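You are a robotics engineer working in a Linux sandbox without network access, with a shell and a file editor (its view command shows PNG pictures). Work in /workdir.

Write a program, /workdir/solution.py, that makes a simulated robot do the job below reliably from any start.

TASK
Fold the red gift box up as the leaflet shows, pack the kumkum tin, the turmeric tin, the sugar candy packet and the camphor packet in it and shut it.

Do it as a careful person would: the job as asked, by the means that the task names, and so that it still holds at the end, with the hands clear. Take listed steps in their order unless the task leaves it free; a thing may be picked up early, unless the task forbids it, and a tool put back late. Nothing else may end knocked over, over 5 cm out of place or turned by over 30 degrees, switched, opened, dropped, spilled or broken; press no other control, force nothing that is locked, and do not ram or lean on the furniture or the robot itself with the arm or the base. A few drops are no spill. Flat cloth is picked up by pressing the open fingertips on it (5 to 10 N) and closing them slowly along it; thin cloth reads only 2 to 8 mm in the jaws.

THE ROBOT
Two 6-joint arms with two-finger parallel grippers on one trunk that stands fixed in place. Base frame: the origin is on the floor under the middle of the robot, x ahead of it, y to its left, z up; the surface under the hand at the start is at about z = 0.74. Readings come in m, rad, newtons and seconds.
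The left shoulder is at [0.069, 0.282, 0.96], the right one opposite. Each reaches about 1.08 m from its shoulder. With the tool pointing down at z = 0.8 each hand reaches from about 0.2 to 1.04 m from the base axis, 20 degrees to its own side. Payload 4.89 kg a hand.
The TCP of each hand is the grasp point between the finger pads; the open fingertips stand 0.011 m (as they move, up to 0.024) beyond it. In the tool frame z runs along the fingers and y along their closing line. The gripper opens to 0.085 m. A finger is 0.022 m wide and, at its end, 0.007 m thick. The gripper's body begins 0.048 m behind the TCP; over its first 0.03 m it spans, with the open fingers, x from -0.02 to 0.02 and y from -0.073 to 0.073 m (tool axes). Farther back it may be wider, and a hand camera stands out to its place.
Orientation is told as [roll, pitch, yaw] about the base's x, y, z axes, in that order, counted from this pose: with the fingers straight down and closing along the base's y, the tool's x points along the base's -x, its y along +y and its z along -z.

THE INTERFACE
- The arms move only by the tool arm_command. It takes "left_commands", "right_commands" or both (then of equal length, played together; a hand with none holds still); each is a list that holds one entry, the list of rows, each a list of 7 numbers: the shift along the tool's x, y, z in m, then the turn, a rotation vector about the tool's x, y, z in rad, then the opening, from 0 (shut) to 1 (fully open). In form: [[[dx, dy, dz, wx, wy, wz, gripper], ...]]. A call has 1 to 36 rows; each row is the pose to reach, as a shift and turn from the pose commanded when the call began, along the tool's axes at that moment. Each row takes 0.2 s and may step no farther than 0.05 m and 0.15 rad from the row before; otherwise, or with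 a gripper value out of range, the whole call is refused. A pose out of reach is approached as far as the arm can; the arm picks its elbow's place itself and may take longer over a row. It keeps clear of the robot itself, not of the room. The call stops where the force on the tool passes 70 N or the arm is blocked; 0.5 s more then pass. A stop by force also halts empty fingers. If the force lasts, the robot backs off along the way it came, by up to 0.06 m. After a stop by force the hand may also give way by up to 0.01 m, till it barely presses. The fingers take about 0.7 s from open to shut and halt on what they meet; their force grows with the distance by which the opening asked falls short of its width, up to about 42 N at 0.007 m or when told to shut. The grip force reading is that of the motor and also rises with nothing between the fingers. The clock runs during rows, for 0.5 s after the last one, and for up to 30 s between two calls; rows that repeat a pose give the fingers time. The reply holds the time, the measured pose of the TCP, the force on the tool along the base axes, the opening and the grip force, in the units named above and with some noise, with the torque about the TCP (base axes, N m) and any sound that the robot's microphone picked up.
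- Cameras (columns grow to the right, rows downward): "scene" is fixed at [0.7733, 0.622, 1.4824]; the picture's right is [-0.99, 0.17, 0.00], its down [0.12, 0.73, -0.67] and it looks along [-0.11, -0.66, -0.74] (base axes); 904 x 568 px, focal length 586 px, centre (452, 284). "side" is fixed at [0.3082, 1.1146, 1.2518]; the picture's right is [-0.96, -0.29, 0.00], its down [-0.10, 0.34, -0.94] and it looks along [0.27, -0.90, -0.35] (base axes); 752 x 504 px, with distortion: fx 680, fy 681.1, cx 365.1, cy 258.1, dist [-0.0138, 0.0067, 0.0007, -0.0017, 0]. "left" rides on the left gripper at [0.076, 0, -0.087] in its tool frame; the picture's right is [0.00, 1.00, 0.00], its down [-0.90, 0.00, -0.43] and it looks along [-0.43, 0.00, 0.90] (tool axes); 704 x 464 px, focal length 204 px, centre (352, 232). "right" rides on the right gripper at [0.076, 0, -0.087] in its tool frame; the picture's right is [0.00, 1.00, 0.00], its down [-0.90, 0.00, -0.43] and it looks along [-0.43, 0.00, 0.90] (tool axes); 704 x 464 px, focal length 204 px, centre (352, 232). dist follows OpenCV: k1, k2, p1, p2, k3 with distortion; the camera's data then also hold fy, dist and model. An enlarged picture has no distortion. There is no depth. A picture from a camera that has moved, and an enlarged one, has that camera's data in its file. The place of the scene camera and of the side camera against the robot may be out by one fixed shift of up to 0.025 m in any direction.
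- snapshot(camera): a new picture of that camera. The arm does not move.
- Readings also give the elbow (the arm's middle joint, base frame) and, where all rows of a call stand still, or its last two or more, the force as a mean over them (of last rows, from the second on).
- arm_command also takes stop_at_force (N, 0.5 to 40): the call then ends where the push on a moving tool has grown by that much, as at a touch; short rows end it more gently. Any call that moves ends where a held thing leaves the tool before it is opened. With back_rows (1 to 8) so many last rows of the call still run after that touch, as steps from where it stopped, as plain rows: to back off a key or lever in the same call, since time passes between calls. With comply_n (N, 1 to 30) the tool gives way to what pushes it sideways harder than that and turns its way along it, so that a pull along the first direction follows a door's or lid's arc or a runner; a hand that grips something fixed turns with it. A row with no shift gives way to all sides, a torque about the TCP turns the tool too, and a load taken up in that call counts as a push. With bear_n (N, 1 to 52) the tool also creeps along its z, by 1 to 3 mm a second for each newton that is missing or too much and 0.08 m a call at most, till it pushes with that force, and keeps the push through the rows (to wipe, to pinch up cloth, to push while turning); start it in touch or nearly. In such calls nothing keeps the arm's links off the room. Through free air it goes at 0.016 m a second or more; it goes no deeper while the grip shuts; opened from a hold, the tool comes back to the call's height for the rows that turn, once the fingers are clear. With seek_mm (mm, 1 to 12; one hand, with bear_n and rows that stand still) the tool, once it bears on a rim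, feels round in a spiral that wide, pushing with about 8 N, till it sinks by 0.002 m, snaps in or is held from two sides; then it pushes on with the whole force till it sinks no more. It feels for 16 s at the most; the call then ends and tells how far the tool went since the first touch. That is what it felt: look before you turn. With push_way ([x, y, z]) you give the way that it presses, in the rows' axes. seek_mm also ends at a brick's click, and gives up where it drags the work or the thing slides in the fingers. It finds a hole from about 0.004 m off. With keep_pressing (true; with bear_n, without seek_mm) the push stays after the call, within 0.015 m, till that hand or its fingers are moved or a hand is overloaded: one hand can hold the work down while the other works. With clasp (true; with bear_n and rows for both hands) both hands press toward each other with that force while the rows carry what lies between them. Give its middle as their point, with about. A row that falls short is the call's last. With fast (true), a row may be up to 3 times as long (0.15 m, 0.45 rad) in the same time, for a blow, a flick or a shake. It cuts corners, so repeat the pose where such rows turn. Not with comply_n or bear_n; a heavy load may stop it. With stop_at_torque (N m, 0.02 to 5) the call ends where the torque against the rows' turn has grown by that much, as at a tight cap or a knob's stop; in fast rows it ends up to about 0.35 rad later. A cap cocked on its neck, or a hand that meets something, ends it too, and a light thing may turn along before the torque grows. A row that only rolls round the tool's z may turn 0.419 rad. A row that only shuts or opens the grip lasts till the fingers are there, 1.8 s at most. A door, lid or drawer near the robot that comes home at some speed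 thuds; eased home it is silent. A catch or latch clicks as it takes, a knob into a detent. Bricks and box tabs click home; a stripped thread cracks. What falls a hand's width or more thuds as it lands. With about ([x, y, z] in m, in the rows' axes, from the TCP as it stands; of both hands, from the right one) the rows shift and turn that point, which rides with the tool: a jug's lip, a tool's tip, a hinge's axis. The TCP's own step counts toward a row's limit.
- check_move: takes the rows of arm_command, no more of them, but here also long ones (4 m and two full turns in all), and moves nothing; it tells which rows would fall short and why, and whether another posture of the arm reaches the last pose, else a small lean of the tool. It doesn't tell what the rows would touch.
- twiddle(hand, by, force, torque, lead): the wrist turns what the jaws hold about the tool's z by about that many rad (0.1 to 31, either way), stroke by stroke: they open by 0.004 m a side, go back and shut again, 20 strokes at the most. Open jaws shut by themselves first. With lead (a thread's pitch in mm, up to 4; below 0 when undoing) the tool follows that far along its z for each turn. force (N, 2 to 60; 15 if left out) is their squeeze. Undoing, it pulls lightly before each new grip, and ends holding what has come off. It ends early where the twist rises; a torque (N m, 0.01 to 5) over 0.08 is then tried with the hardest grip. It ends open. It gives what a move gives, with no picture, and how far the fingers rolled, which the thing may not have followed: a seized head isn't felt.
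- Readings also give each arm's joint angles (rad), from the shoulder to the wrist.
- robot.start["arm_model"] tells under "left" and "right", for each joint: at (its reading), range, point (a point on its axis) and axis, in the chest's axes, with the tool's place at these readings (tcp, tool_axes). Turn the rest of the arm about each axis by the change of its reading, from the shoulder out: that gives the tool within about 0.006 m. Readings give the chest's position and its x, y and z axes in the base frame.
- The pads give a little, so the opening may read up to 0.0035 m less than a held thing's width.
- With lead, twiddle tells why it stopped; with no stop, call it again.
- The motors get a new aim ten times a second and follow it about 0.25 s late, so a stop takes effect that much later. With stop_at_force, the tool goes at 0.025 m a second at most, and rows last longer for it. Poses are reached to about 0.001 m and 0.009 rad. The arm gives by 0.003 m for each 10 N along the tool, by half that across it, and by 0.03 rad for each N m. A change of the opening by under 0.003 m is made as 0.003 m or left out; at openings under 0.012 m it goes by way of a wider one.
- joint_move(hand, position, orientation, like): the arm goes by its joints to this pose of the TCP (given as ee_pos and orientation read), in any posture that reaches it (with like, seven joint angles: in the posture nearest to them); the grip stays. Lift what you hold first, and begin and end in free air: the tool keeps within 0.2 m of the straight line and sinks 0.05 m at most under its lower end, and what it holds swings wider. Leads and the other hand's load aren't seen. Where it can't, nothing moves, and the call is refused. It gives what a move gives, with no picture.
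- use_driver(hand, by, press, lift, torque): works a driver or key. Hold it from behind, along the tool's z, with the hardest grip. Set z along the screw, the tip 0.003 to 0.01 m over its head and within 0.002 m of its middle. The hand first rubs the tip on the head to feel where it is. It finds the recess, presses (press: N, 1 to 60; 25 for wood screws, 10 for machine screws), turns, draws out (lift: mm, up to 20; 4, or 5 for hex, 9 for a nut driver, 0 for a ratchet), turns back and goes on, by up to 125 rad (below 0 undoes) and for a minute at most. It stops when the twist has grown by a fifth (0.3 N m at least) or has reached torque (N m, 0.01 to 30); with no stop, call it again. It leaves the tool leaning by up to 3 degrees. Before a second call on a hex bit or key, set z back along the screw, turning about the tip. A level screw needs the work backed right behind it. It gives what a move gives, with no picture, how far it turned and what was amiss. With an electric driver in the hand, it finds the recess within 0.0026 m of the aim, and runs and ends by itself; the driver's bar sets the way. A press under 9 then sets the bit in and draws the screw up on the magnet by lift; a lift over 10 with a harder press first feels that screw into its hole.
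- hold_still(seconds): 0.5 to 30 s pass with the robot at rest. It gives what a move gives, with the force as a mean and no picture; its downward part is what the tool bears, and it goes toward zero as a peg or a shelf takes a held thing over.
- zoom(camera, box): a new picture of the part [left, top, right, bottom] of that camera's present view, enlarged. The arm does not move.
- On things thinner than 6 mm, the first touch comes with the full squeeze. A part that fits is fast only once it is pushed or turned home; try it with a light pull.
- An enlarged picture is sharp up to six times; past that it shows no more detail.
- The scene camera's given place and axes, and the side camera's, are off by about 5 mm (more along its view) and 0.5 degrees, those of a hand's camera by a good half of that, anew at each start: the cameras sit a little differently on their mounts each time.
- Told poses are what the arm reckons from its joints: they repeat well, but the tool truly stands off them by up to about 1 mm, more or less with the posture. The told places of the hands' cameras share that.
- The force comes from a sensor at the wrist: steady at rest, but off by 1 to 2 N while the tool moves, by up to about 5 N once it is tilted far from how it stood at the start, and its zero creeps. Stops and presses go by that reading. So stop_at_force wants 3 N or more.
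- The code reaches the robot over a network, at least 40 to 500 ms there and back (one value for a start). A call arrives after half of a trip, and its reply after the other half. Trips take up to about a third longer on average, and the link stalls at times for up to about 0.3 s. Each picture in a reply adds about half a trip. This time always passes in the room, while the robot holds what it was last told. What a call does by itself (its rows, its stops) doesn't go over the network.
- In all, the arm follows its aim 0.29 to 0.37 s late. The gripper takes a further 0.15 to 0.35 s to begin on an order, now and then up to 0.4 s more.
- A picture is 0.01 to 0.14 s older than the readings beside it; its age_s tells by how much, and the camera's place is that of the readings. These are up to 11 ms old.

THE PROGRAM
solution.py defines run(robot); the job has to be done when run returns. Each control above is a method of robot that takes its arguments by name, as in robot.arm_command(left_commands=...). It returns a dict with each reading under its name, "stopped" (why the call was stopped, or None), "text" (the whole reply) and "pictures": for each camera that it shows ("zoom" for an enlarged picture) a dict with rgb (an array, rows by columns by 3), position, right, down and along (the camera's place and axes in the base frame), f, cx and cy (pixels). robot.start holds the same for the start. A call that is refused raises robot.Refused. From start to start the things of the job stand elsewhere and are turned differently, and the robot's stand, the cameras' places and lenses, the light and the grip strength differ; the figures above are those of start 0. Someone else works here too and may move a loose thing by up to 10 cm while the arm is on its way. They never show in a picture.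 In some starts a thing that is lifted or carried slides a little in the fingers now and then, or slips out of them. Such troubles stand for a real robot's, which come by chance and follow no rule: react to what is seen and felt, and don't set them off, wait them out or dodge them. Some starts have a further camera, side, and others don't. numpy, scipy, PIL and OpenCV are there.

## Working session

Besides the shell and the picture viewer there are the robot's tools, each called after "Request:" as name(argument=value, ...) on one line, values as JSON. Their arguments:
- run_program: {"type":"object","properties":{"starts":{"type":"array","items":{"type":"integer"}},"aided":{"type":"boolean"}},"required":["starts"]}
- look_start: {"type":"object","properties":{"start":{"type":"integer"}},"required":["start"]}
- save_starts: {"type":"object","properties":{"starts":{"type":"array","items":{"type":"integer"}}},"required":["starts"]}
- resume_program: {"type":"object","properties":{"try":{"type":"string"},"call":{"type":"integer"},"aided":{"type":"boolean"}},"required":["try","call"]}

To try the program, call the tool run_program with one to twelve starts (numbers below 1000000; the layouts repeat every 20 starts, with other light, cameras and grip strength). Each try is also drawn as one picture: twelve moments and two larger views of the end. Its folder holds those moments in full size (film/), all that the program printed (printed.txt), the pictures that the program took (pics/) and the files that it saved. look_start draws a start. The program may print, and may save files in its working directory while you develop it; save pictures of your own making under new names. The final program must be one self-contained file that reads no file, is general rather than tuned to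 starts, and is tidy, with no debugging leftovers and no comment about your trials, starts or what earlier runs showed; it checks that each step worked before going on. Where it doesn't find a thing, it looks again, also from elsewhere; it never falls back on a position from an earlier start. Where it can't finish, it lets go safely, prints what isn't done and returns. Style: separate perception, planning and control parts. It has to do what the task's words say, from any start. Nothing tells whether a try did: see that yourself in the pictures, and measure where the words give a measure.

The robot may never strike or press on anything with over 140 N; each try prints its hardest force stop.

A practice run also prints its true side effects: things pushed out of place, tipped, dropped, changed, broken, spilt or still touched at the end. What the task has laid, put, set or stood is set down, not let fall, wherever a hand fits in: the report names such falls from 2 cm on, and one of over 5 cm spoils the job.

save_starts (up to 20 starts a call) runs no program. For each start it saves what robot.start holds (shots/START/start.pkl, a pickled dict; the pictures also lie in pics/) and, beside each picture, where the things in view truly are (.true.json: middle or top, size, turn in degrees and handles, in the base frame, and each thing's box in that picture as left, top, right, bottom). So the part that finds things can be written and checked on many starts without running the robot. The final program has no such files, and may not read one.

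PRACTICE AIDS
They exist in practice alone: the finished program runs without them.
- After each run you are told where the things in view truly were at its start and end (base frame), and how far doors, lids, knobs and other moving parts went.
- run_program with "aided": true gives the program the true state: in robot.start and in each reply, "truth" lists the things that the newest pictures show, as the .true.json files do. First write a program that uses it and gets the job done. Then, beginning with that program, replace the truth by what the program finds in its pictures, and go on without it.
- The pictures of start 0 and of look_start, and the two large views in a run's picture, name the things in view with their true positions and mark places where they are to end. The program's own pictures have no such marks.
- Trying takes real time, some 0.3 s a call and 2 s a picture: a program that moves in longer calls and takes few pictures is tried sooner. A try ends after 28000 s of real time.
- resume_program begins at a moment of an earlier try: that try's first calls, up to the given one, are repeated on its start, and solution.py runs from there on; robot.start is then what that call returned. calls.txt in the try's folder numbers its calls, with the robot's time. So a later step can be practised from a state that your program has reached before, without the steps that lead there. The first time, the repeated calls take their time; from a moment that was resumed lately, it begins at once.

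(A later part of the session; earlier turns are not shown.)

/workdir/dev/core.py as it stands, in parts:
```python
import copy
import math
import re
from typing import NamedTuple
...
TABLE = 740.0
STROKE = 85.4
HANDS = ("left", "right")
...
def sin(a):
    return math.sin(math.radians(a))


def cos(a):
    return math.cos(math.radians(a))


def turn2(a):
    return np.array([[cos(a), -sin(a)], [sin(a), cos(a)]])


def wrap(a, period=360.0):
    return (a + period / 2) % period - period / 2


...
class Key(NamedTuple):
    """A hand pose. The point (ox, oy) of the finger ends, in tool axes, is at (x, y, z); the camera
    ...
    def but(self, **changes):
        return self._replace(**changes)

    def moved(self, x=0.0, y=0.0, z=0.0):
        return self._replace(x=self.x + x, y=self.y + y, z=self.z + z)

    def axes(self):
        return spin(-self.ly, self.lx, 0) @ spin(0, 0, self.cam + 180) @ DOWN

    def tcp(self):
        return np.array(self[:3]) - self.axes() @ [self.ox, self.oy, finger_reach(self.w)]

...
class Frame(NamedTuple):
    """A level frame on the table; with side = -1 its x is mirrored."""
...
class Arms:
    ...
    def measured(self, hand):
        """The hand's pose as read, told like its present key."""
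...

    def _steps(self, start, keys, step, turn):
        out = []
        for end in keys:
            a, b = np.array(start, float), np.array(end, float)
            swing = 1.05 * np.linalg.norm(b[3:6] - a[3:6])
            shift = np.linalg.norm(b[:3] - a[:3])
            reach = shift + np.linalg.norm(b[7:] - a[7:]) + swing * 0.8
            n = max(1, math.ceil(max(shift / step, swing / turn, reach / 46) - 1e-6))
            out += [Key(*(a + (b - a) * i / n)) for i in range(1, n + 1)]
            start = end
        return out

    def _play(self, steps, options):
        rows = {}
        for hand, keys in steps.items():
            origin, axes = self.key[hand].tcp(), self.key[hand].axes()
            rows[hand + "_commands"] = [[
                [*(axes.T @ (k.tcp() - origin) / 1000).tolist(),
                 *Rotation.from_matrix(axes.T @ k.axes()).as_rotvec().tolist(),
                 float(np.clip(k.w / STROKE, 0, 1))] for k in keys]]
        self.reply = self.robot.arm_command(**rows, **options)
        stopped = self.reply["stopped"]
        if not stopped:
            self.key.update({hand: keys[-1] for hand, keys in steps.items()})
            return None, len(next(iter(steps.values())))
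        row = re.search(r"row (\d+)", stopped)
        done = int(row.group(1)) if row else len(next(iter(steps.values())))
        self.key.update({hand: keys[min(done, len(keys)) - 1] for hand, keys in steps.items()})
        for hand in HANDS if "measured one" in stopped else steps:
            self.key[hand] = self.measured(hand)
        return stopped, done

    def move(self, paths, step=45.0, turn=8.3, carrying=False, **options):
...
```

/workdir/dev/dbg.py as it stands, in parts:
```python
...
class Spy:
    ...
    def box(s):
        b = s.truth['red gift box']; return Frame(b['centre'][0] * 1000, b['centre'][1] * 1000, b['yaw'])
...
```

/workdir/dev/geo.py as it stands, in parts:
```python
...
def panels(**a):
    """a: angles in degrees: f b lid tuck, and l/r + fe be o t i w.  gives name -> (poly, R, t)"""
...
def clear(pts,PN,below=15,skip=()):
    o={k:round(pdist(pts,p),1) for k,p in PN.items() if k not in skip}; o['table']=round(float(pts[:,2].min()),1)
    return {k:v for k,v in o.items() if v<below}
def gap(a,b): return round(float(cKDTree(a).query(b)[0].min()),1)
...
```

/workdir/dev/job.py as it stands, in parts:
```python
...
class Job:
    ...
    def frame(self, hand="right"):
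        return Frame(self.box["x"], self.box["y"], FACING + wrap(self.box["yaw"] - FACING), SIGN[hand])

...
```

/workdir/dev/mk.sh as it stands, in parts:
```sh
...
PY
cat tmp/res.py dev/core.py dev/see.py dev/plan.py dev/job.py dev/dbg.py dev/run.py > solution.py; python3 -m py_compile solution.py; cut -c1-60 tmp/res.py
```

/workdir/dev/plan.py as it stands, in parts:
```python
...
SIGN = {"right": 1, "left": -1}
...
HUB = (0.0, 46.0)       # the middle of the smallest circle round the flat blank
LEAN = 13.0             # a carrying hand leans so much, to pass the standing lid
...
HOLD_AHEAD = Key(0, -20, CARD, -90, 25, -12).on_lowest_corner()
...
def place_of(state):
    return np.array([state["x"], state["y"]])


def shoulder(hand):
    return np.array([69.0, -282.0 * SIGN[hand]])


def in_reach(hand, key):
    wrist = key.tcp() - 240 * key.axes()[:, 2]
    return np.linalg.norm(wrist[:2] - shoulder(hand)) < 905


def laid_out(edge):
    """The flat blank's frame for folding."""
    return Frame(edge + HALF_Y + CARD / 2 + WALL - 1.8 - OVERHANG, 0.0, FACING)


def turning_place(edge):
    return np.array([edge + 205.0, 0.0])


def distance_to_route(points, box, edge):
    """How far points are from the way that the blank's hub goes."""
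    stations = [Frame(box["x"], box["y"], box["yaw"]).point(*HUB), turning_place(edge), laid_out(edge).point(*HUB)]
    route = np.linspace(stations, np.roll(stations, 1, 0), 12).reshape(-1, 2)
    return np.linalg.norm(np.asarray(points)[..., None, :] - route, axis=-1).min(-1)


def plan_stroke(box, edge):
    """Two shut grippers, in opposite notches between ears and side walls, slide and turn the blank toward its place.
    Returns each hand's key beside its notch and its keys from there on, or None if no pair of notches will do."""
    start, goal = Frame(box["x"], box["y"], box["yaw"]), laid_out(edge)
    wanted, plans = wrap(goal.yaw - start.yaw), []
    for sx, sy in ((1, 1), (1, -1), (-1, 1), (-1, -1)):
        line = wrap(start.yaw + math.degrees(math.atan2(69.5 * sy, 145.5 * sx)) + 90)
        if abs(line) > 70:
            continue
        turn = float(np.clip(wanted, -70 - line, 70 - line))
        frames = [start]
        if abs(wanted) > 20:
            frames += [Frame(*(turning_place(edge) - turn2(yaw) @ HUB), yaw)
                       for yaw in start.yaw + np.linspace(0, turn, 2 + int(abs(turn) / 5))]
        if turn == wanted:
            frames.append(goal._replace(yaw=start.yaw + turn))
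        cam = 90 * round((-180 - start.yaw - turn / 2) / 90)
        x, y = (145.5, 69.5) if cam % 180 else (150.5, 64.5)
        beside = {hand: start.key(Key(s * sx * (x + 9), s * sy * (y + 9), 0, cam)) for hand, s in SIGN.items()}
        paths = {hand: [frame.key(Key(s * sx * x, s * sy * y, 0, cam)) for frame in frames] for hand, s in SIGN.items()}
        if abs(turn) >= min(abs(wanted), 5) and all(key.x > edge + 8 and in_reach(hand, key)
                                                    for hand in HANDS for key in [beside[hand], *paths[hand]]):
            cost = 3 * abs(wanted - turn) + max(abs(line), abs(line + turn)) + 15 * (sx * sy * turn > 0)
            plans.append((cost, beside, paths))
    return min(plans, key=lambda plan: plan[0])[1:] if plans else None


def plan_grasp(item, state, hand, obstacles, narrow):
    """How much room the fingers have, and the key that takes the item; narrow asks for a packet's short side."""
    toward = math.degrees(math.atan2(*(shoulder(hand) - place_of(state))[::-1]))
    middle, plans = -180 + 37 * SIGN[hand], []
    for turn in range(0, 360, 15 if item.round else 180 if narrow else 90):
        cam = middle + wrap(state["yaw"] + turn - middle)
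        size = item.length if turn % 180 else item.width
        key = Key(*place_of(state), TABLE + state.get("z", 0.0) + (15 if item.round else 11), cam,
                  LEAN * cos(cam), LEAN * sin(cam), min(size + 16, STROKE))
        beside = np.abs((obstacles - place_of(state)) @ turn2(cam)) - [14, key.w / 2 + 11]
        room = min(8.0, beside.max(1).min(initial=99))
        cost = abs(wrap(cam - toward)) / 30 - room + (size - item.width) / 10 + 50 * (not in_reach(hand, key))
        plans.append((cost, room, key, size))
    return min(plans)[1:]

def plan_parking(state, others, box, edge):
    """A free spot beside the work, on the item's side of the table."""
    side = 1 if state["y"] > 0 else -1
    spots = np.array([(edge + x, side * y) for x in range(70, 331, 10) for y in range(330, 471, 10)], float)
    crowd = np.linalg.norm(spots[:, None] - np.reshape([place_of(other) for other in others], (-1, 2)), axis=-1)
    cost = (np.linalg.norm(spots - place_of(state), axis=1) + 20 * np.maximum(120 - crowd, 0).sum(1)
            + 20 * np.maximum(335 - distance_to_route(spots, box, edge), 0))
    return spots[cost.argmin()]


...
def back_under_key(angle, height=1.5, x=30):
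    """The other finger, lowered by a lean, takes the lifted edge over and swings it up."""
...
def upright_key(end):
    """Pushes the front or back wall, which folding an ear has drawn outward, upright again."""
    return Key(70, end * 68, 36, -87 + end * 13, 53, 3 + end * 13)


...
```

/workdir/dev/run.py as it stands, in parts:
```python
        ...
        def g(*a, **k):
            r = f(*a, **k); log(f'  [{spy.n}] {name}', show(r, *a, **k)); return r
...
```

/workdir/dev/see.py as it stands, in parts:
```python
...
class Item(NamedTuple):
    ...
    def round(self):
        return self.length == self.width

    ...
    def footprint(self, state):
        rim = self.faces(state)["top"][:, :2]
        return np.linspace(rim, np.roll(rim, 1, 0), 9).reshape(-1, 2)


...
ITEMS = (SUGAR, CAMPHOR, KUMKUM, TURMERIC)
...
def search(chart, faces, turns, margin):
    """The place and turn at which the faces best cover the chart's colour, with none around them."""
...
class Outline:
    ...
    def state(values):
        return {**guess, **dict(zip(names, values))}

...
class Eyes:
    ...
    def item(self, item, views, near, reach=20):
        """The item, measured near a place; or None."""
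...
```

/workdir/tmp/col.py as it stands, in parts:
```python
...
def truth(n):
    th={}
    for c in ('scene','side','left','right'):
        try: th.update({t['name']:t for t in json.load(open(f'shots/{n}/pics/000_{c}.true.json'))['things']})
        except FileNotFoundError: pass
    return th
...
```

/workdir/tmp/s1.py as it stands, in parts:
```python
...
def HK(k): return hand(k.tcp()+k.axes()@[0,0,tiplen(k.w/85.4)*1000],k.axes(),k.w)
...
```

```bash
cd /workdir && cat runs/044_start12/log.txt | tail -32 | cut -c1-230; python3 - <<'E'
import pickle,json
s=pickle.load(open('shots/0/start.pkl','rb'))
print(json.dumps(s['arm_model'])[:2500])
E
sed -n 1,60p dev/geo.py; cat tmp/col.py | head -30; cat tmp/t7.py
```

```text
  [6] find_item cam err [ 1.1 -0.2] -0
  [6] find_item kum err [-7.  1.] 0
  [6] item 0.84 tur err [1.4 0.8] 0
  [6] find_item tur err [1.4 0.8] 0
== 1 lay the blank out (call 6)
  [7] move 14s l:[211.1 140.1 110.1] e0.6 F[ 0.6 -1.3  0.8] w58.1 
  [9] item 0.69 tur err [-0.   0.4] 0
  [10] move 16s l:[210.6 140.6  43.8] e0.8 F[ 0.6 -1.4  0.6] w58.1 
  [11] move 18s l:[210.6 140.3  15.2] e0.6 F[ 0.7 -1.   0.6] w58.1 
  [12] move 20s l:[210.  141.1  14.5] e0.7 F[ 0.8 -1.1  0.5] w42.3 
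  [13] move 22s l:[210.  141.1  49.6] e0.7 F[ 0.8 -0.8 -0.4] w42.3 tur(682,284,787,-8,0) 
  [14] move 24s l:[306.2 185.5  24.7] e0.5 F[-0.  -1.3 -0.1] w42.3 tur(685,390,762,-8,0) 
  [15] move 25s l:[306.2 185.4  14.4] e1.0 F[ 0.2 -0.8  2.9] w42.3 tur(685,390,752,-8,0) 
  [16] move 27s l:[306.  184.8  13.4] e0.5 F[ 0.2 -0.9  0.7] w47.3 tur(685,390,752,-7,0) 
  [17] move 29s l:[298.2 203.3  98.3] e0.5 F[ 0.3 -1.2  0.9] w47.3 
  [18] move 33s l:[159.6 129.4 170.3] e0.5 F[ 0.2  0.3 -0.2] w0.0 r:[-199.1  -48.7  170. ] e0.2 F[ 0.1 -0.5  0. ] w0.0 
  [20] box lr 0.86 err [ 0.4 -0.3] -0.3 
  [21] move 36s r:[-159.2  -73.2   69.7] e0.5 F[ 0.2 -0.2  0.1] w0.0 l:[159.8  73.7  69.6] e0.5 F[0.1 0.6 0.6] w0.0 
  [23] box lr 0.78 err [ 0.5 -0.3] -0.1 
  [24] move 39s r:[-159.2  -73.7   10.4] e0.5 F[-0.  -0.2  0. ] w0.0 l:[159.2  73.3   9.6] e0.5 F[ 0.2 -0.1  0.4] w0.0 
  [25] move 40s r:[-159.3  -73.8    0.9] e2.9 F[-1.3  1.5  7.6] w0.0 l:[159.3  73.2   0.4] e2.4 F[-1.1  2.2  6.3] w0.0 
  [26] move 48s r:[-179.8   70.9    1.1] e2.2 F[-2.3 -3.4  5.5] w0.0 l:[  46.8 -163.6    2.9] e4.2 F[-0.   1.4  7.5] w0.0 red(760,-29,741,2,0) rt=1 ri=1 rfe=1
  [27] move 50s r:[-184.6   78.3   35.9] e34.1 F[ 0.   0.4 -0.2] w0.0 l:[  53.  -166.9   23.9] e46.2 F[-0.8  0.7  0.7] w0.0 red(762,-29,742,2,0) 
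  [28] move 52s l:[-66.9 195.7 122.9] e47.2 F[-0.9  0.3  0.7] w0.0 r:[ -25.7 -203.2  135.8] e34.2 F[-0.1  0.3 -0. ] w0.0 
  [30] box lr 0.86 err [0.9 0.2] 0.5 
  [31] move 56s l:[200.2 258.5  63.4] e46.6 F[ 2.2 -0.2  1.1] w59.2 kum(975,160,752,-126,0) 
  [33] item -0.08 kum None
  [33] find_item kum err [-6.  5.] 0
  [34] move 58s l:[211.7 185.9  64.4] e45.6 F[ 1.4 -0.3  0.8] w59.2 
  [36] item 0.33 kum err [0. 1.] 0
  [37] move 60s l:[217.2 181.2   3.2] e0.0 F[ 0.6 -0.4  1.3] w59.2  STOP stopped in row 2 (left hand): the force on the too
SETBACK stopped in row 2 (left hand): the force on the tool passed its limit at 70 N (the readings are from after the stop); the commanded pose is now the measured one
{"left": {"at": [-0.06196, 0.24155, 0.0, 1.66766, 1.90904, 1.57115, -0.06336], "range": [[-2.96706, 2.96706], [-1.65806, 1.95477], [0.0, 0.0], [0.03491, 2.86234], [-1.15192, 4.76475], [-2.96706, 2.96706], [-3.05433, 3.05433]], "point": [[0.06, 0.42, 0.0], [0.0685, 0.2823, 0.0], [0.0685, 0.2823, 0.0], [0.1619, 0.4193, 0.4127], [0.531, 0.4422, 0.2825], [0.5388, 0.3154, 0.2825], [0.6386, 0.3216, 0.1825]], "axis": [[0.0, 0.0, -1.0], [-0.0619, 0.9981, 0.0], [0.0, 0.0, 0.0], [-0.0619, 0.9981, 0.0], [0.0619, -0.9981, 0.0], [0.9981, 0.0619, -0.0001], [0.0002, -0.0003, 1.0]], "slides": [false, false, false, false, false, false, false], "tcp": [0.6386, 0.3217, 0.0405], "tool_axes": [[-1.0, 0.0015, 0.0002], [0.0015, 1.0, 0.0003], [-0.0002, 0.0003, -1.0]]}, "right": {"at": [0.06074, 0.27751, 0.0, 1.67901, 1.95774, 1.5708, 0.06004], "range": [[-2.96706, 2.96706], [-1.65806, 1.95477], [0.0, 0.0], [0.03491, 2.86234], [-1.15192, 4.76475], [-2.96706, 2.96706], [-3.05433, 3.05433]], "point": [[0.06, -0.42, 0.0], [0.0516, -0.2823, 0.0], [0.0516, -0.2823, 0.0], [0.1758, -0.4059, 0.4087], [0.5383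, -0.3839, 0.2612], [0.5306, -0.2571, 0.2612], [0.6305, -0.251, 0.1614]], "axis": [[0.0, 0.0, 1.0], [-0.0608, 0.9982, 0.0], [0.0, 0.0, 0.0], [-0.0608, 0.9982, 0.0], [0.0608, -0.9982, 0.0], [-0.9982, -0.0608, -0.0011], [0.0011, 0.0001, -1.0]], "slides": [false, false, false, false, false, false, false], "tcp": [0.6307, -0.251, 0.0193], "tool_axes": [[-1.0, -0.0007, -0.0011], [-0.0007, 1.0, 0.0001], [0.0011, 0.0001, -1.0]]}}
"""offline geometry: gripper point cloud, blank panels, distances, drawing (box frame, mm)"""
import sys; sys.path.insert(0,'/workdir/dev')
from lib import *
from scipy.spatial import cKDTree, ConvexHull
from functools import lru_cache
def prism(poly, hw, d):
    """poly in (y,s) ; extruded +-hw along x"""
    P=np.array(poly,float); pts=[]
    for a,b in zip(P,np.roll(P,-1,0)):
        n=max(1,int(np.ceil(np.linalg.norm(b-a)/d))); pts+=[a+(b-a)*i/n for i in range(n)]
    pts=np.array(pts); xs=np.linspace(-hw,hw,int(2*hw/d)+2)
    out=[np.c_[np.full(len(pts),x),pts] for x in xs]
    lo,hi=P.min(0),P.max(0); G=np.array([(a,b) for a in np.arange(lo[0],hi[0],d) for b in np.arange(lo[1],hi[1],d)])
    G=G[[cv2.pointPolygonTest(P.astype(np.float32),tuple(map(float,g)),False)>0 for g in G]]
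    if len(G): out+=[np.c_[np.full(len(G),x),G] for x in (-hw,hw)]
    return np.vstack(out)
def cyl(r,s0,s1,d):
    o=[(r*np.cos(a),r*np.sin(a),s) for a in np.arange(0,6.28,d/r) for s in np.arange(s0,s1+1,d)]
    o+=[(q*np.cos(a),q*np.sin(a),s0) for q in np.arange(d,r,d) for a in np.arange(0,6.28,d/q)]
    return np.array(o)
@lru_cache(None)
def parts(w):
    """list of point sets in tool axes, origin between the finger ends"""
    h=w/2; e=h-5.7; rise=math.sqrt(57.5**2-e*e); base=44.5+rise   # s of the spring link pivot
    py=13.2+e; th=math.atan2(44,37); dth=math.atan2(rise,e)-th
    dv=(30.6+31.5*math.cos(dth)+4.1*math.sin(dth), base+6-(31.5*math.sin(dth)-4.1*math.cos(dth)))
    L=[]
    for sg in (1,-1):
        m=np.array([1,sg,1])
        L.append(prism([(h,0),(h+7,0),(h+7,37.5),(h,37.5)],11,2)*m)
        L.append(prism([(h+3,7),(h+8,7),(h+30,48),(h+30,55),(h+22,57),(h+2,48)],13.5,3)*m)
        L.append(prism([(h+30,48),(dv[0]+7,dv[1]-3),(dv[0]+5,dv[1]+7),(30,base+13),(8,base),(h+2,44)],19.5,5)*m)
    L.append(prism([(-20,base-13),(20,base-13),(37,base),(37,base+20),(-37,base+20),(-37,base)],30,6))
    L.append(cyl(38,base,base+110,8)); L.append(cyl(58,base+115,base+220,12))
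    tl=tiplen(w/85.4)*1000
    c=prism([(-16,tl+72),(16,tl+72),(16,tl+106),(-16,tl+106)],17,6)+[84,0,0]; L.append(c)
    L.append(prism([(-6,tl+92),(6,tl+92),(6,tl+118),(-6,tl+118)],18,6)+[52,0,0])
    L.append(prism([(-16,base),(16,base),(16,base+36),(-16,base+36)],12,6)+[-48,0,0])
    return [p*[1,1,-1] for p in L]
def hand(P,R,w=0): return np.vstack(parts(round(w)))@R.T+P
def mirror(poly): return [(-x,y) for x,y in poly][::-1]
EAR=[(90,2.5),(138,2.5),(138,38),(117,51.5),(90,53.5)]
WING=[(82,114),(92,117),(102,124),(115,140),(128,162),(128,198),(82,214)]
def panels(**a):
    """a: angles in degrees: f b lid tuck, and l/r + fe be o t i w.  gives name -> (poly, R, t)"""
    g=lambda k:D(a.get(k,0)); out={}
    def child(par,piv,ax,ang):
        R,t=par; Q=rot(ax,ang); piv=np.array(piv,float); return R@Q, R@(piv-Q@piv)+t
    F=(np.eye(3),np.array([0,0,1.5])); rect=lambda x0,x1,y0,y1:[(x0,y0),(x1,y0),(x1,y1),(x0,y1)]
    out['floor']=(rect(-93,93,-56.3,56.3),*F)
    f=child(F,(0,-56.3,0),(-1,0,0),g('f')); out['f']=(rect(-90,90,-111.3,-56.3),*f)
    b=child(F,(0,56.3,0),(1,0,0),g('b')); out['b']=(rect(-90,90,56.3,111.6),*b)
    l=child(b,(0,111.6,0),(1,0,0),g('lid')); out['lid']=(rect(-82,82,111.6,221),*l)
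    out['tuck']=([(-77.5,221),(77.5,221),(77.5,250),(72,264),(57,270),(-57,270),(-72,264),(-77.5,250)],*child(l,(0,221,0),(1,0,0),g('tuck')))
    for s,n in ((1,'r'),(-1,'l')):
        M=(lambda p:p) if s>0 else mirror; ax=(0,-s,0)
        out[n+'fe']=(M([(x,-56.3-y) for x,y in EAR]),*child(f,(90*s,0,0),ax,g(n+'fe')))
        out[n+'be']=(M([(x,56.3+y) for x,y in EAR]),*child(b,(90*s,0,0),ax,g(n+'be')))
        out[n+'w']=(M(WING),*child(l,(82*s,0,0),ax,g(n+'w')))
        o=child(F,(93.3*s,0,0),ax,g(n+'o')); out[n+'o']=(M(rect(93.3,148.3,-57,57)),*o)
import sys; sys.path.insert(0,'/workdir/dev')
from lib import *
def truth(n):
    th={}
    for c in ('scene','side','left','right'):
        try: th.update({t['name']:t for t in json.load(open(f'shots/{n}/pics/000_{c}.true.json'))['things']})
        except FileNotFoundError: pass
    return th
if __name__=='__main__':
  print({k:v for k,v in truth(0).items() if 'gift' not in k})
  tiles=[]
  for n in range(20):
    th=truth(n); row=[]
    for nm,c in (('kumkum tin','left'),('turmeric tin','left'),('sugar candy packet','right'),('camphor packet','right')):
        p=loadpic(f'shots/{n}/pics/000_{c}'); u,v=project(p,th[nm]['centre']); z=(th[nm]['centre']-p['position'])@p['along']; r=.07*p['f']/z
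        M=np.array([[r/50,0,u-r-.5],[0,r/50,v-r-.5]]); row.append(cv2.warpAffine(p['rgb'],M,(100,100),flags=cv2.INTER_CUBIC|cv2.WARP_INVERSE_MAP))
    tiles.append(np.vstack(row))
  im=np.vstack([np.hstack(tiles[:10]),np.hstack(tiles[10:])]); 
  L=np.log(im.astype(np.float32)+8); a=L[...,0]-L[...,1]; b=L[...,1]-L[...,2]
  cv2.imwrite('tmp/it.png',cv2.resize(im[...,::-1],None,fx=1.4,fy=1.4))
import sys,time,glob; sys.path.insert(0,'/workdir/tmp')
from t1 import *
exec(open('dev/plan.py').read())
for n in (6,7,12,18):
    d=f'runs/042_start{n}/pics/'; th=truth(n); t=time.time()
    V=[View(f.split('_')[1],loadpic(d+f)) for f in ('002_left','003_right','006_left','007_right')]
    E=Eyes(None); b=E.find_blank(V); e=E.table_edge(V,b); o=f'{n} edge {e:.1f}'
    for it in ITEMS:
        s=E.find_item(it,V,b,e); o+=f" {it.name[:3]} {place_of(s)-np.array(th[it.name]['centre'][:2])*1000 if s else None}"
        if it is KUMKUM: k=E.item(it,[View('left',loadpic(d+'011_zoom'))],s); o+=f" ring {E.share:.2f} {place_of(k)-np.array(th[it.name]['centre'][:2])*1000}"
    t1=time.time(); b2=E.box(V[:2],{**b,'x':b['x']+70,'y':b['y']-60,'yaw':b['yaw']+15}); print(o,b2 and place_of(b2)-place_of(b),'%.1f %.1f s'%(t1-t,time.time()-t1))
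edges=[425,375,425,475,375,475,475,375,475,375,475,375,525,375,475,475,425,375,375,425]
for n in range(20):
    t=truth(n)['red gift box']; b={'x':t['centre'][0]*1000,'y':t['centre'][1]*1000,'yaw':t['yaw']}; o=f'{n} d={wrap(-90-b["yaw"]):.0f}'
    for k in range(4):
        p=plan_stroke(b,edges[n])
        if not p:
            o+=' drag'; c=turning_place(edges[n])-turn2(b['yaw'])@HUB; b.update(x=c[0],y=c[1]); continue
        be,pa=p; tr=pa['left'][-1].cam-be['left'].cam; c=(np.array(pa['left'][-1][:2])+pa['right'][-1][:2])/2; b={'x':c[0],'y':c[1],'yaw':b['yaw']+tr}
        o+=f" turn {tr:.0f} cam {be['left'].cam:.0f}"
        if abs(wrap(b['yaw']+90))<1 and abs(b['x']-edges[n]-90)<3: break
    print(o,end=' | ')
```

```bash
cd /workdir && grep -h -A16 -e '^--- 27 ' runs/044_start12/texts.txt | cut -c1-420; grep -h -A22 -e '^--- 149 ' runs/044_start7/texts.txt | cut -c1-200; cat runs/044*/texts.txt | grep -v -E '^(---|left_|right_|time_s|chest)' | sed -E 's/[0-9.-]+/N/g' | sort | uniq -c | sort -rn | cut -c1-330 | head -20; grep -rh "would meet" runs/*/printed.txt runs/*/calls.txt | head -3 | cut -c1-400
```

```text
--- 27 arm_command
time_s: 49.5
left_ee_pos: [0.8875, 0.0069, 0.7868]
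left_orientation: [-0.003, -0.003, -0.096]
left_force: [-1.0, -0.4, 0.7]
left_ft_torque: [0.06, -0.14, -0.01]
left_grip_width: 0.0
left_gripper_force: 33.1
left_joint angles: [0.316, 1.475, 0.0, 0.026, 1.504, 1.567, 0.222]
left_elbow: [0.4599, 0.2821, 1.0009]
left hand out of reach, approached as far as the arm can: row 2 (row 2: joint 3 at its end (1 is at the shoulder); short by 0.012 m and 0.0 rad)
right_ee_pos: [0.5624, -0.0977, 0.7988]
right_orientation: [0.004, -0.004, -0.096]
right_force: [-0.3, 0.2, -0.2]
right_ft_torque: [-0.04, -0.03, 0.0]
right_grip_width: 0.0
right_gripper_force: 33.0
--- 149 arm_command
time_s: 283.6
left_ee_pos: [0.5253, 0.0878, 0.783]
left_orientation: [-0.018, -0.108, 0.009]
left_force: [0.0, -5.7, 4.0]
left_mean force: [-0.03, -6.82, 4.22]
left_ft_torque: [-0.44, -0.1, 0.07]
left_grip_width: 0.0187
left_gripper_force: 16.6
left_joint angles: [0.394, 0.504, 0.0, 2.021, 2.632, 1.597, 0.4]
left_elbow: [0.2469, 0.3351, 1.3319]
right_ee_pos: [0.5302, -0.0404, 0.7675]
right_orientation: [-0.148, -0.173, 1.59]
right_force: [-1.1, 0.9, 19.2]
right_mean force: [-1.03, 1.23, 19.31]
right_ft_torque: [-0.07, 0.08, 0.01]
right_grip_width: 0.0
right_gripper_force: 11.5
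right_joint angles: [0.414, 0.576, 0.0, 2.014, 2.793, 1.471, -1.154]
right_elbow: [0.269, -0.3211, 1.3169]
left joints allow a turn about the tool's z of: [3.316, -2.618]
chest position: [-0.0001, -0.0001, 0.9599]
chest axes: [[1.0, 0.0, 0.0004], [0.0, 1.0, 0.0001], [-0.0004, -0.0001, 1.0]]
    145 left joints allow a turn about the tool's z of: [N, N]
    134 right joints allow a turn about the tool's z of: [N, N]
     79 taken
     11 N times; it has an f, cx and cy of its own
      2 stops so far: N, the hardest at N N
      2 stopped in row N (left hand): the force on the tool changed by as much as was asked; the commanded pose now lies on the row's line, as far along as the tool got
      1 stopped in row N (right hand): the held thing left the tool; the commanded pose is now the measured one
      1 stopped in row N (right hand): the force on the tool passed its limit at N N (the readings are from after the stop); the commanded pose is now the measured one
      1 stopped in row N (right hand): the force on the tool changed by as much as was asked; the commanded pose now lies on the row's line, as far along as the tool got
      1 stopped in row N (left hand): the force on the tool passed its limit at N N (the readings are from after the stop); the commanded pose is now the measured one
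      1 left hand out of reach, approached as far as the arm can: row N (row N: joint N at its end (N is at the shoulder); short by N m and N rad)
(0, "right hand would fall short: row 1 (row 1: the arm would meet the robot's body; short by 0.011 m and 0.017 rad; no clear posture reaches the last pose from here; it does with the tool turned by [-0.157, 0.192, -0.105] rad about the base axes)")
```

```bash
cd /workdir && sed -n 60,120p dev/geo.py; cat tmp/s1.py | head -40; grep -l "click" runs/*/printed.txt; cat dev/f10.py | head -60
```

```text
        o=child(F,(93.3*s,0,0),ax,g(n+'o')); out[n+'o']=(M(rect(93.3,148.3,-57,57)),*o)
        t=child(o,(148.3*s,0,0),ax,g(n+'t')); out[n+'t']=(M(rect(148.3,155.2,-53.5,53.5)),*t)
        out[n+'i']=(M([(155.2,-53.5),(208.5,-51),(208.5,51),(155.2,53.5)]),*child(t,(155.2*s,0,0),ax,g(n+'i')))
    return out
def pdist(pts,panel):
    poly,R,t=panel; q=(pts-t)@R; P=np.array(poly,float)
    near=np.abs(q[:,2])<60
    if not near.any(): return 60.
    q=q[near]; d=np.full(len(q),1e9); inside=np.zeros(len(q),bool)
    for a,b in zip(P,np.roll(P,-1,0)):
        u=np.clip((q[:,:2]-a)@(b-a)/((b-a)@(b-a)),0,1); d=np.minimum(d,np.linalg.norm(q[:,:2]-a-u[:,None]*(b-a),axis=1))
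        if a[1]!=b[1]: inside^=((a[1]>q[:,1])!=(b[1]>q[:,1]))&(q[:,0]<a[0]+(q[:,1]-a[1])*(b[0]-a[0])/(b[1]-a[1]))
    d[inside]=0; z=np.abs(q[:,2])-1.5
    return float(np.where(inside,z,np.hypot(d,np.maximum(z,0))).min())
def clear(pts,PN,below=15,skip=()):
    o={k:round(pdist(pts,p),1) for k,p in PN.items() if k not in skip}; o['table']=round(float(pts[:,2].min()),1)
    return {k:v for k,v in o.items() if v<below}
def gap(a,b): return round(float(cKDTree(a).query(b)[0].min()),1)
def draw(scenes,path,views=((0,0),(90,0),(0,90)),sc=1.0,size=(520,360)):
    rows=[]
    for PN,hands,label in scenes:
        ims=[]
        for az,el in views:
            V=Rx(D(el-90))@Rz(D(-az)); im=np.full((size[1],size[0],3),255,np.uint8); it=[]
            pr=lambda p:np.c_[size[0]/2+sc*(p@V.T)[:,0],size[1]*(.5+.4*math.cos(D(el)))-sc*(p@V.T)[:,1]].astype(np.int32)
            for k,(poly,R,t) in PN.items():
                p=np.c_[poly,np.zeros(len(poly))]@R.T+t; it.append(((p@V.T)[:,2].mean(),pr(p),(90,90,230)))
            for j,(P,R,w) in enumerate(hands):
                for q in parts(round(w)):
                    p=q@R.T+P; it.append(((p@V.T)[:,2].mean(),cv2.convexHull(pr(p)),((170,170,170),(230,190,150))[j%2]))
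            for _,p,c in sorted(it,key=lambda e:e[0]):
                ov=im.copy(); cv2.fillPoly(ov,[p],c); im=cv2.addWeighted(ov,.6,im,.4,0); cv2.polylines(im,[p],True,(0,0,150) if c[2]==230 else (60,60,60),1,cv2.LINE_AA)
            cv2.putText(im,label,(4,14),0,.45,(0,0,0)); ims.append(im)
        rows.append(np.hstack(ims))
    cv2.imwrite(path,np.vstack(rows))
def tool(cam,lx=0,ly=0):
    """box-frame tool axes: camera toward azimuth cam (deg, 0=+x), body leaning by lx toward +x and ly toward +y"""
    R=Rz(D(cam)+np.pi)@R0; a=math.hypot(lx,ly)
    return lean([lx,ly,0],D(a))@R if a else R
if __name__=='__main__':
    PN=panels(f=85,b=85,rfe=90,rbe=90,lfe=80,lbe=80,ro=90,rt=80,ri=30)
    draw([(PN,[(np.array([-30,-10,3]),tool(-90,-15,-10),0),(np.array([80,-10,35]),tool(-90,25,-8),50)],'t')],'/workdir/tmp/g.png')
import sys; sys.path.insert(0,'/workdir/dev')
from geo import *
from core import Key,sin,cos
def HK(k): return hand(k.tcp()+k.axes()@[0,0,tiplen(k.w/85.4)*1000],k.axes(),k.w)
if __name__=='__main__':
  for k in (Key(-5,-15,3,-90,-25,-8),Key(-5,-20,3,-90,-25,-12),Key(-5,-20,3,-100,-22,-12)):
    for b,l in((90,8),(100,8)): print(k[:6],b,clear(HK(k.on_lowest_corner()),panels(f=78,b=b,lid=l),skip=('floor',)))
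  for k in (Key(-135,-20,3,-90,-40,-10),Key(-140,-20,3,-90,-45,-10),Key(-140,-10,3,-120,-40,0),Key(-140,-10,3,-180+360,-40,0),Key(-142,-10,3,-90,-35,-20)):
    print(k[:6],[clear(HK(k.on_lowest_corner()),panels(f=78,b=b,lid=8),skip=('floor','lo','lt','li'),below=20) for b in (110,125,138)])
runs/036_start19/printed.txt
runs/037_start19/printed.txt
def run(robot):
    A = resume(robot); spy = A.robot; b = spy.box(); m = b.mirrored(-1); h = 'left'
    k = Key(88, -4, 59, -90, 0, -6, 0)
    A.move({h: m.keys(k.but(z=100), k.but(z=70), k.but(z=64))}); say(A, 'over', h)
    for z in (57, 54, 51, 48):
        A.move({h: m.keys(k.but(z=z), k.but(z=z))}); say(A, f'z{z}', h)
    print([k for k in A.reply if not k.startswith(('left', 'right'))])
    A.move({h: m.keys(k.but(z=64), k.but(z=100))}); say(A, 'up', h)
    A.wait(1); say(A, 'wait', h)
```

```bash
cd /workdir && cat runs/035_start19/printed.txt | cut -c1-200 | tail -22; cat runs/036_start19/printed.txt | cut -c1-200 | tail;  cat runs/037_start19/printed.txt | cut -c1-200 | head -50; cat dev/f9.py
```

```text
[83] 196s wait l:[-84.5  -3.7  19.5] e4.0/0.5 F[ 3.5 -0.7 11.3] w10 box([0.524, -0.017, 0.741], -88.0, 0) li=109 lt=69 lo=90 lfe=90 lbe=90 rfe=87 rbe=86 f=90 b=89
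6.7
[84] 198s shut l:[-89.8  -3.7  19.4] e3.9/0.2 F[0.7 0.4 7.2] w9 lt=71
37.7
[85] 200s wait l:[-89.8  -3.7  19.3] e3.8/0.2 F[ 0.3 -0.3  9.5] w9 
[87] 204s open l:[-90.   -4.1  15. ] e0.5/0.3 F[-0.  -0.4  0.2] w30 li=102 lt=77
[88] 205s up l:[-90.1  -4.1 100.1] e0.2/0.2 F[-0.2  0.  -0.6] w30 
[89] 207s over l:[-88.4  -4.4  64. ] e0.6/0.2 F[-0.4  0.2  0.1] w0 box([0.524, -0.017, 0.741], -88.0, 0) rfe=87 rbe=86 lt=78 f=90 b=89 li=102 lo=90
  SOUND 90 heard: click, click
[90] 208s z57 l:[-87.5  -3.7  60.4] e3.5/0.2 F[-0.5 -1.9  8.3] w0 lt=82 li=97
[91] 210s z54 l:[-87.5  -3.7  60.3] e6.3/0.3 F[ 1.5 -2.4 15.4] w0 
[92] 211s z51 l:[-87.3  -3.8  59.5] e8.5/0.2 F[ 0.6 -3.5 19.9] w0 lt=89 li=92
[93] 213s z48 l:[-87.1  -3.7  59. ] e11.0/0.3 F[ 0.7 -4.1 26.4] w0 lt=95 li=86
['stopped', 'text', 'time_s', 'chest position', 'chest axes', 'truth', 'pictures']
[94] 214s up l:[-88.6  -4.2  99.8] e0.7/0.2 F[-0.2 -0.3 -0.5] w0 lt=94
[95] 216s wait l:[-88.6  -4.2  99.9] e0.7/0.2 F[-0.1 -0.1 -0.4] w0 
[98] 227s hold l:[-49.   -5.    2.7] e7.7/0.4 F[-2.1 -4.7 19.2] w0 r:[217.7  15.6   9.3] e0.9/0.1 F[-0.4 -0.2  0.9] w44 box([0.524, -0.018, 0.741], -88.0, 0) rfe=87 rbe=86 lt=94 f=90 b=89 lo=90 li=86 
[99] 229s touch r:[217.5  16.    1.9] e3.9/0.2 F[-2.5 -1.3 12.9] w44 
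[100] 231s in r:[207.2  15.6   2.2] e2.3/0.4 F[ 4.8 -0.3  3.3] w44 
[101] 233s A r:[202.8  15.1  32.1] e2.5/0.5 F[ 4.9  1.3 -0.1] w44 ro=7 ri=7 rt=8
[102] 236s swap r:[205.1 -33.2   9.8] e1.4/0.3 F[-0.1 -1.4 -1.2] w44 ro=9 ri=6 rt=7
[103] 243s t1 r:[99.1 -5.7 93.9] e1.2/0.3 F[-1.  -0.9 -0.3] w53 box([0.525, -0.018, 0.741], -88.0, 0) ri=3 rt=4
STOP 104 stopped in row 13 (right hand): the held thing left the tool; the commanded pose is now the measured one
[105] 249s roll r:[69.5 -4.9 20.8] e2.0/0.3 F[-1.7 -0.8  4.9] w25 rfe=90 rbe=90 ro=90 ri=59 rt=99
[106] 251s pinch r:[89.8 -4.7 22.2] e3.3/0.2 F[-0.3 -0.7  9.1] w10 ri=109 rt=71
[107] 256s above r:[87.3 -5.2 64.7] e0.5/0.4 F[-0.5 -0.1  0.5] w0 ri=101 rt=78
  SOUND 108 heard: click, click
[108] 258s seat r:[86.  -5.  59.9] e9.0/0.3 F[-0.8 -3.  22.8] w0 ri=87 rt=94
def run(robot):
    A = resume(robot); spy = A.robot; b = spy.box(); m = b.mirrored(-1)
    A.move({'left': m.keys(Key(200, -60, 90, -110, 35, -10))})
    side_up(A, m, 'left'); side_roll(A, m, 'left')
    shot(A, 'left')
```

```bash
cd /workdir && cat runs/035_start19/printed.txt | cut -c1-200 | head -22; cat runs/034_start19/printed.txt | cut -c1-200 | tail -22; grep -n -B2 -A32 "def side_roll" dev/steps.py dev/paths.py | cut -c1-220 | head -90
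```

```text
[83] 196s wait l:[-84.5  -3.7  19.5] e4.0/0.5 F[ 3.5 -0.7 11.3] w10 box([0.524, -0.017, 0.741], -88.0, 0) li=109 lt=69 lo=90 lfe=90 lbe=90 rfe=87 rbe=86 f=90 b=89
6.7
[84] 198s shut l:[-89.8  -3.7  19.4] e3.9/0.2 F[0.7 0.4 7.2] w9 lt=71
37.7
[85] 200s wait l:[-89.8  -3.7  19.3] e3.8/0.2 F[ 0.3 -0.3  9.5] w9 
[87] 204s open l:[-90.   -4.1  15. ] e0.5/0.3 F[-0.  -0.4  0.2] w30 li=102 lt=77
[88] 205s up l:[-90.1  -4.1 100.1] e0.2/0.2 F[-0.2  0.  -0.6] w30 
[66] 158s touch l:[-218.3   16.3    0.9] e2.9/0.1 F[-0.8 -0.6  9.3] w44 box([0.524, -0.017, 0.741], -88.0, 0) rfe=87 rbe=86 f=90 b=92 lt=1 lfe=88
[67] 160s in l:[-207.7   16.4    1.1] e1.9/0.3 F[-5.4  0.6  5.1] w44 
[68] 163s A l:[-202.8   16.2   30.7] e1.8/0.7 F[-6.1  0.2  1.6] w44 li=8 lt=9 lo=7
[69] 165s swap l:[-205.   -32.1    7.7] e1.0/0.2 F[-0.5 -1.6  0. ] w44 li=7 lt=7 lo=9
[70] 169s a90 l:[-94.5 -44.3 100. ] e1.0/0.5 F[-1.2 -0.4  0.2] w44 b=89 lfe=89 lo=85
[71] 170s t0 l:[-105.6    2.1   93.6] e0.5/0.3 F[-1.2  0.2  1. ] w44 li=4 lt=5 lo=87
[72] 175s t1 l:[-98.6  -4.   93.2] e1.0/0.3 F[-0.9 -0.1  1. ] w53 li=3 lt=4 lo=88
[73] 177s over-55 l:[-67.   -4.1  93.2] e0.6/0.3 F[-2.3  0.6  1.9] w53 li=13 lt=25 lo=90 lbe=90
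[74] 178s over-25 l:[-51.9  -4.1  76.6] e0.3/0.2 F[-2.   0.1  2.4] w53 lt=56
[75] 180s over5 l:[-46.7  -4.3  54.7] e0.4/0.2 F[-0.7  0.9  2.3] w53 li=10 lt=89
[76] 182s roll20 l:[-48.4  -4.1  44.6] e0.5/0.3 F[-0.5  0.6  2.9] w50 lt=99
STOP 77 stopped in row 5 (left hand): the held thing left the tool; the commanded pose is now the measured one
[78] 186s roll50 l:[-58.8  -4.1  27.1] e0.7/0.2 F[1.3 1.1 1.5] w36 li=40
[79] 189s roll70 l:[-70.4  -3.7  20.4] e1.7/0.4 F[2.8 1.  3.6] w24 li=58
[80] 191s roll80 l:[-75.2  -3.6  20.2] e4.5/1.1 F[6.5 0.3 5.8] w23 li=63 lt=97 lo=89
[81] 193s roll85 l:[-77.2  -3.6  20.1] e5.9/1.8 F[10.5 -1.   8.8] w22 li=65 lt=96
[82] 194s roll90 l:[-80.4  -3.7  20.5] e6.7/2.0 F[11.3 -1.9 10.2] w20 li=80 lt=85
dev/steps.py-22-    A.move({h: b.keys(s_edge(L, dz, 16, 2.8, -178, -26), s_deep(L, dz, 16.5))}, turn=3); say(A, 'swap', h)
dev/steps.py-23-    A.move({h: b.keys(*[s_deep(L, dz, a) for a in range(18, 91, 6)])}, step=15); say(A, 'a90', h)
dev/steps.py:24:def side_roll(A, b, h):
dev/steps.py-25-    A.move({h: b.keys(s_turn(0))}, step=12); say(A, 't0', h)
dev/steps.py-26-    A.move({h: b.keys(*[s_turn(t / 6) for t in range(1, 7)])}); say(A, 't1', h)
dev/steps.py-27-    for lo, hi in ((-85, -55), (-45, -25), (-15, 5)):
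dev/steps.py-28-        A.move({h: b.keys(*[s_over(p) for p in range(lo, hi + 1, 10)])}, step=10); say(A, f'over{hi}', h)
dev/steps.py-29-    for lo, hi in ((0, 20), (30, 50), (60, 70), (75, 80), (85, 85), (90, 90)):
dev/steps.py-30-        A.move({h: b.keys(*[s_roll(p) for p in range(lo, hi + 1, 5)])}, step=10); say(A, f'roll{hi}', h)
```

```bash
cd /workdir && python3 - <<'E'
import re
def sub(path, old, new, n=1):
    s=open(path).read(); assert s.count(old)>=1, (path, old); open(path,'w').write(s.replace(old,new) if n==0 else s.replace(old,new,n))
# core
sub('dev/core.py','''        stopped = self.reply["stopped"]
        if not stopped:
''','''        short = re.search(r".*as far as the arm can.*", self.reply["text"])
        stopped = self.reply["stopped"] or short and short.group()
        if not stopped:
''')
sub('dev/core.py','''        for hand in HANDS if "measured one" in stopped else steps:
            self.key[hand] = self.measured(hand)
        return stopped, done
''','''        self.settle(HANDS if "measured one" in stopped else steps)
        return stopped, done
''')
sub('dev/core.py','''    def _steps(self''','''    def settle(self, hands):
        """Takes the hands to be where they read; in free air that removes their standing error."""
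        self.key.update({hand: self.measured(hand) for hand in hands})

    def _steps(self''')
# plan
s=open('dev/plan.py').read()
a=s.index('def shoulder(hand)'); b=s.index('def laid_out')
s=s[:a]+'''def shoulder(hand):
    """The upright axis about which the arm turns."""
    return np.array([60.0, -420.0 * SIGN[hand]])


def in_reach(hand, key):
    """Whether upper arm and forearm span the way to the wrist, with some to spare."""
    tool = key.axes()[:, 2]
    wrist = key.tcp() - 242 * tool - [*shoulder(hand), 960]
    heading = math.degrees(math.atan2(wrist[1], wrist[0]) - SIGN[hand] * math.asin(134 / max(np.hypot(*wrist[:2]), 134)))
    ahead, aside = np.array([cos(heading), sin(heading), 0]), np.array([-sin(heading), cos(heading), 0])
    link = np.cross(tool, aside)
    wrist -= 100 * link / np.linalg.norm(link)
    return math.hypot(wrist @ ahead, wrist[2]) < 800


'''+s[b:]
a=s.index('def turning_place'); b=s.index('def distance_to_route')
s=s[:a]+'''def turning_place(edge, depth=205.0):
    return np.array([edge + depth, 0.0])


'''+s[b:]
a=s.index('def plan_stroke'); b=s.index('def plan_parking')
s=s[:a]+'''def plan_stroke(box, edge):
    """Two shut grippers, in opposite notches between ears and side walls, slide and turn the blank toward its place.
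    Returns each hand's key beside its notch and its keys from there on, or None if no pair of notches will do."""
    start, goal = Frame(box["x"], box["y"], box["yaw"]), laid_out(edge)
    wanted, plans = wrap(goal.yaw - start.yaw), []
    for sx, sy, depth, part in itertools.product((1, -1), (1, -1), (205, 175, 145), (1, 0.8, 0.6, 0.4)):
        line = wrap(start.yaw + math.degrees(math.atan2(69.5 * sy, 145.5 * sx)) + 90)
        turn = part * float(np.clip(wanted, -70 - line, 70 - line))
        if abs(line) > 70 or turn * wanted < 0 or abs(turn) < min(abs(wanted), 5):
            continue
        frames = [start]
        if abs(wanted) > 20:
            frames += [Frame(*(turning_place(edge, depth) - turn2(yaw) @ HUB), yaw)
                       for yaw in start.yaw + np.linspace(0, turn, 2 + int(abs(turn) / 8))]
        if turn == wanted:
            frames.append(goal._replace(yaw=start.yaw + turn))
        cam = 90 * round((-180 - start.yaw - turn / 2) / 90)
        x, y = (146, 70) if cam % 180 else (151, 65)
        beside = {hand: start.key(Key(s * sx * (x + 9), s * sy * (y + 9), 0, cam)) for hand, s in SIGN.items()}
        paths = {hand: [frame.key(Key(s * sx * x, s * sy * y, 0, cam)) for frame in frames] for hand, s in SIGN.items()}
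        cost = 3 * abs(wanted - turn) + max(abs(line), abs(line + turn)) + 15 * (sx * sy * turn > 0) - depth / 10
        plans.append((cost, beside, paths))
    for _, beside, paths in sorted(plans, key=lambda plan: plan[0]):
        if all(key.x > edge + 8 and in_reach(hand, key.moved(z=70)) for hand in HANDS for key in [beside[hand], *paths[hand]]):
            return beside, paths
    return None


class Grasp(NamedTuple):
    cost: float
    hand: str
    key: Key
    size: float
    possible: bool


def plan_grasp(item, state, obstacles, packing):
    """The best way to take the item. For packing it has to be by the short side, and with the usual lean."""
    hand = "left" if state["y"] > 0 else "right"
    toward = math.degrees(math.atan2(*(shoulder(hand) - place_of(state))[::-1]))
    middle, plans = -180 + 37 * SIGN[hand], []
    for turn, lean in itertools.product(range(0, 360, 15 if item.round else 180 if packing else 90),
                                        (LEAN,) if packing else (LEAN, 2 * LEAN)):
        cam = middle + wrap(state["yaw"] + turn - middle)
        size = item.length if turn % 180 else item.width
        key = Key(*place_of(state), TABLE + state.get("z", 0.0) + (15 if item.round else 11), cam,
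                  lean * cos(cam), lean * sin(cam), min(size + 16, STROKE))
        beside = np.abs((obstacles - place_of(state)) @ turn2(cam)) - [14, key.w / 2 + 11]
        room, reached = min(8.0, beside.max(1).min(initial=99)), in_reach(hand, key.moved(z=95))
        cost = abs(wrap(cam - toward)) / 30 - room + (size - item.width) / 10 + lean + 50 * (not reached)
        plans.append(Grasp(cost, hand, key, size, reached and room > 2))
    return min(plans)


'''+s[b:]
s=s.replace('return Key(70, end * 68, 36','return Key(70, end * 66, 36')
open('dev/plan.py','w').write(s)
sub('dev/core.py','import copy\n','import copy\nimport itertools\n')
E
cat > tmp/t8.py <<'E'
import sys,time,glob; sys.path.insert(0,'/workdir/tmp')
from col import truth
for f in ('core','see','plan'): exec(open(f'/workdir/dev/{f}.py').read())
edges=[425,375,425,475,375,475,475,375,475,375,475,375,525,375,475,475,425,375,375,425]
print('chk',[in_reach('left',Key(x,7,740+z,-185)) for x,z in ((887.5,24),(875,24),(865,24))])
for n in range(20):
    T=truth(n); t=T['red gift box']; b={'x':t['centre'][0]*1000,'y':t['centre'][1]*1000,'yaw':t['yaw']}; o=f'{n} d={wrap(-90-b["yaw"]):.0f}'; t0=time.time()
    st={it:{'x':T[it.name]['centre'][0]*1000,'y':T[it.name]['centre'][1]*1000,'yaw':T[it.name]['yaw']} for it in ITEMS}
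    for it in ITEMS:
        ob=np.vstack([i.footprint(s) for i,s in st.items() if i is not it]); g=plan_grasp(it,st[it],ob,True); g2=plan_grasp(it,st[it],ob,False)
        o+=f" {it.name[:1]}({st[it]['x']-edges[n]:.0f},{st[it]['y']:.0f}){'' if g.possible else '!'}{'' if g2.possible else '?'}"
    for k in range(4):
        p=plan_stroke(b,edges[n])
        if not p:
            o+=' drag'; c=turning_place(edges[n])-turn2(b['yaw'])@HUB; b.update(x=c[0],y=c[1]); continue
        be,pa=p; tr=pa['left'][-1].cam-be['left'].cam; c=(np.array(pa['left'][-1][:2])+pa['right'][-1][:2])/2; b={'x':c[0],'y':c[1],'yaw':b['yaw']+tr}
        o+=f" turn {tr:.0f}"
        if abs(wrap(b['yaw']+90))<1 and abs(b['x']-edges[n]-90)<3: break
    print(o,'%.1fs'%(time.time()-t0))
E
python3 tmp/t8.py
cat > tmp/s6.py <<'E'
import sys; sys.path.insert(0,'/workdir/tmp')
from s1 import *
import geo
for f in ('core','see','plan'): exec(open(f'/workdir/dev/{f}.py').read())
def mir(k): return k.but(x=-k.x,cam=-180-k.cam,lx=-k.lx,oy=-k.oy)
H=HK(mir(HOLD_AHEAD))
for a,b in ((70,57),(90,76),(100,86),(110,96)):
    print(a,geo.clear(H,geo.panels(f=92,b=b,lid=16,tuck=4),below=30,skip=('floor',)),geo.gap(H,HK(back_under_key(a,1.5,38))))
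E
python3 tmp/s6.py
```

```text
chk [False, False, True]
0 d=123 s(69,-334) c(116,-210) k(124,358) t(349,337) turn 39 turn 84 0.0s
1 d=-61 s(314,-398) c(136,-415) k(89,101) t(174,193) turn -61 0.0s
2 d=17 s(157,-348) c(230,-213) k(81,320) t(384,155) turn 17 0.0s
3 d=21 s(88,-407) c(279,-226) k(237,276) t(443,48) turn 21 0.0s
4 d=60 s(32,-306) c(153,-343) k(66,202) t(262,310) drag turn 60 0.0s
5 d=83 s(73,-395) c(155,-441) k(233,222) t(81,198) turn 83 0.0s
6 d=-24 s(84,-338) c(231,-316) k(166,237) t(242,255) turn -24 0.0s
7 d=45 s(148,-383) c(249,-425) k(361,232) t(283,360) turn 45 0.0s
8 d=15 s(284,-269) c(328,-172) k(354,307) t(175,378) turn 15 0.0s
9 d=148 s(86,-217) c(368,-274) k(152,471) t(404,201) turn 64 turn 84 0.0s
10 d=62 s(238,-246) c(109,-184) k(274,295) t(164,334) turn 62 0.0s
11 d=135 s(245,-304) c(154,-323) k(92,316) t(176,373) turn 51 turn 84 0.0s
12 d=-154 s(354,-391) c(128,-370) k(436,236) t(158,284) turn -70 turn -84 0.0s
13 d=71 s(347,-313) c(363,-204) k(100,274) t(197,322) turn 71 0.0s
14 d=-110 s(72,-241) c(313,-197) k(186,290) t(302,315) turn -26 turn -84 0.0s
15 d=-36 s(221,-355) c(68,-177) k(84,298) t(306,327) turn -36 0.0s
16 d=102 s(312,-401) c(169,-453) k(262,105) t(174,275) turn 18 turn 84 0.0s
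17 d=-1 s(378,-463) c(397,-252) k(139,182) t(282,99) turn -1 0.0s
18 d=-14 s(214,-440) c(131,-415) k(82,240) t(229,233) turn -14 0.0s
19 d=-8 s(104,-378) c(295,-213) k(69,258) t(368,180) turn -8 0.0s
70 {'f': 9.0, 'lfe': 9.8, 'table': 2.6} 113.6
90 {'f': 9.0, 'lfe': 9.8, 'table': 2.6} 77.2
100 {'f': 9.0, 'lid': 17.5, 'tuck': 21.3, 'lfe': 9.8, 'lw': 22.8, 'table': 2.6} 47.2
110 {'f': 9.0, 'lid': -1.4, 'tuck': 3.5, 'lfe': 9.8, 'lw': 12.1, 'table': 2.6} 24.4
```

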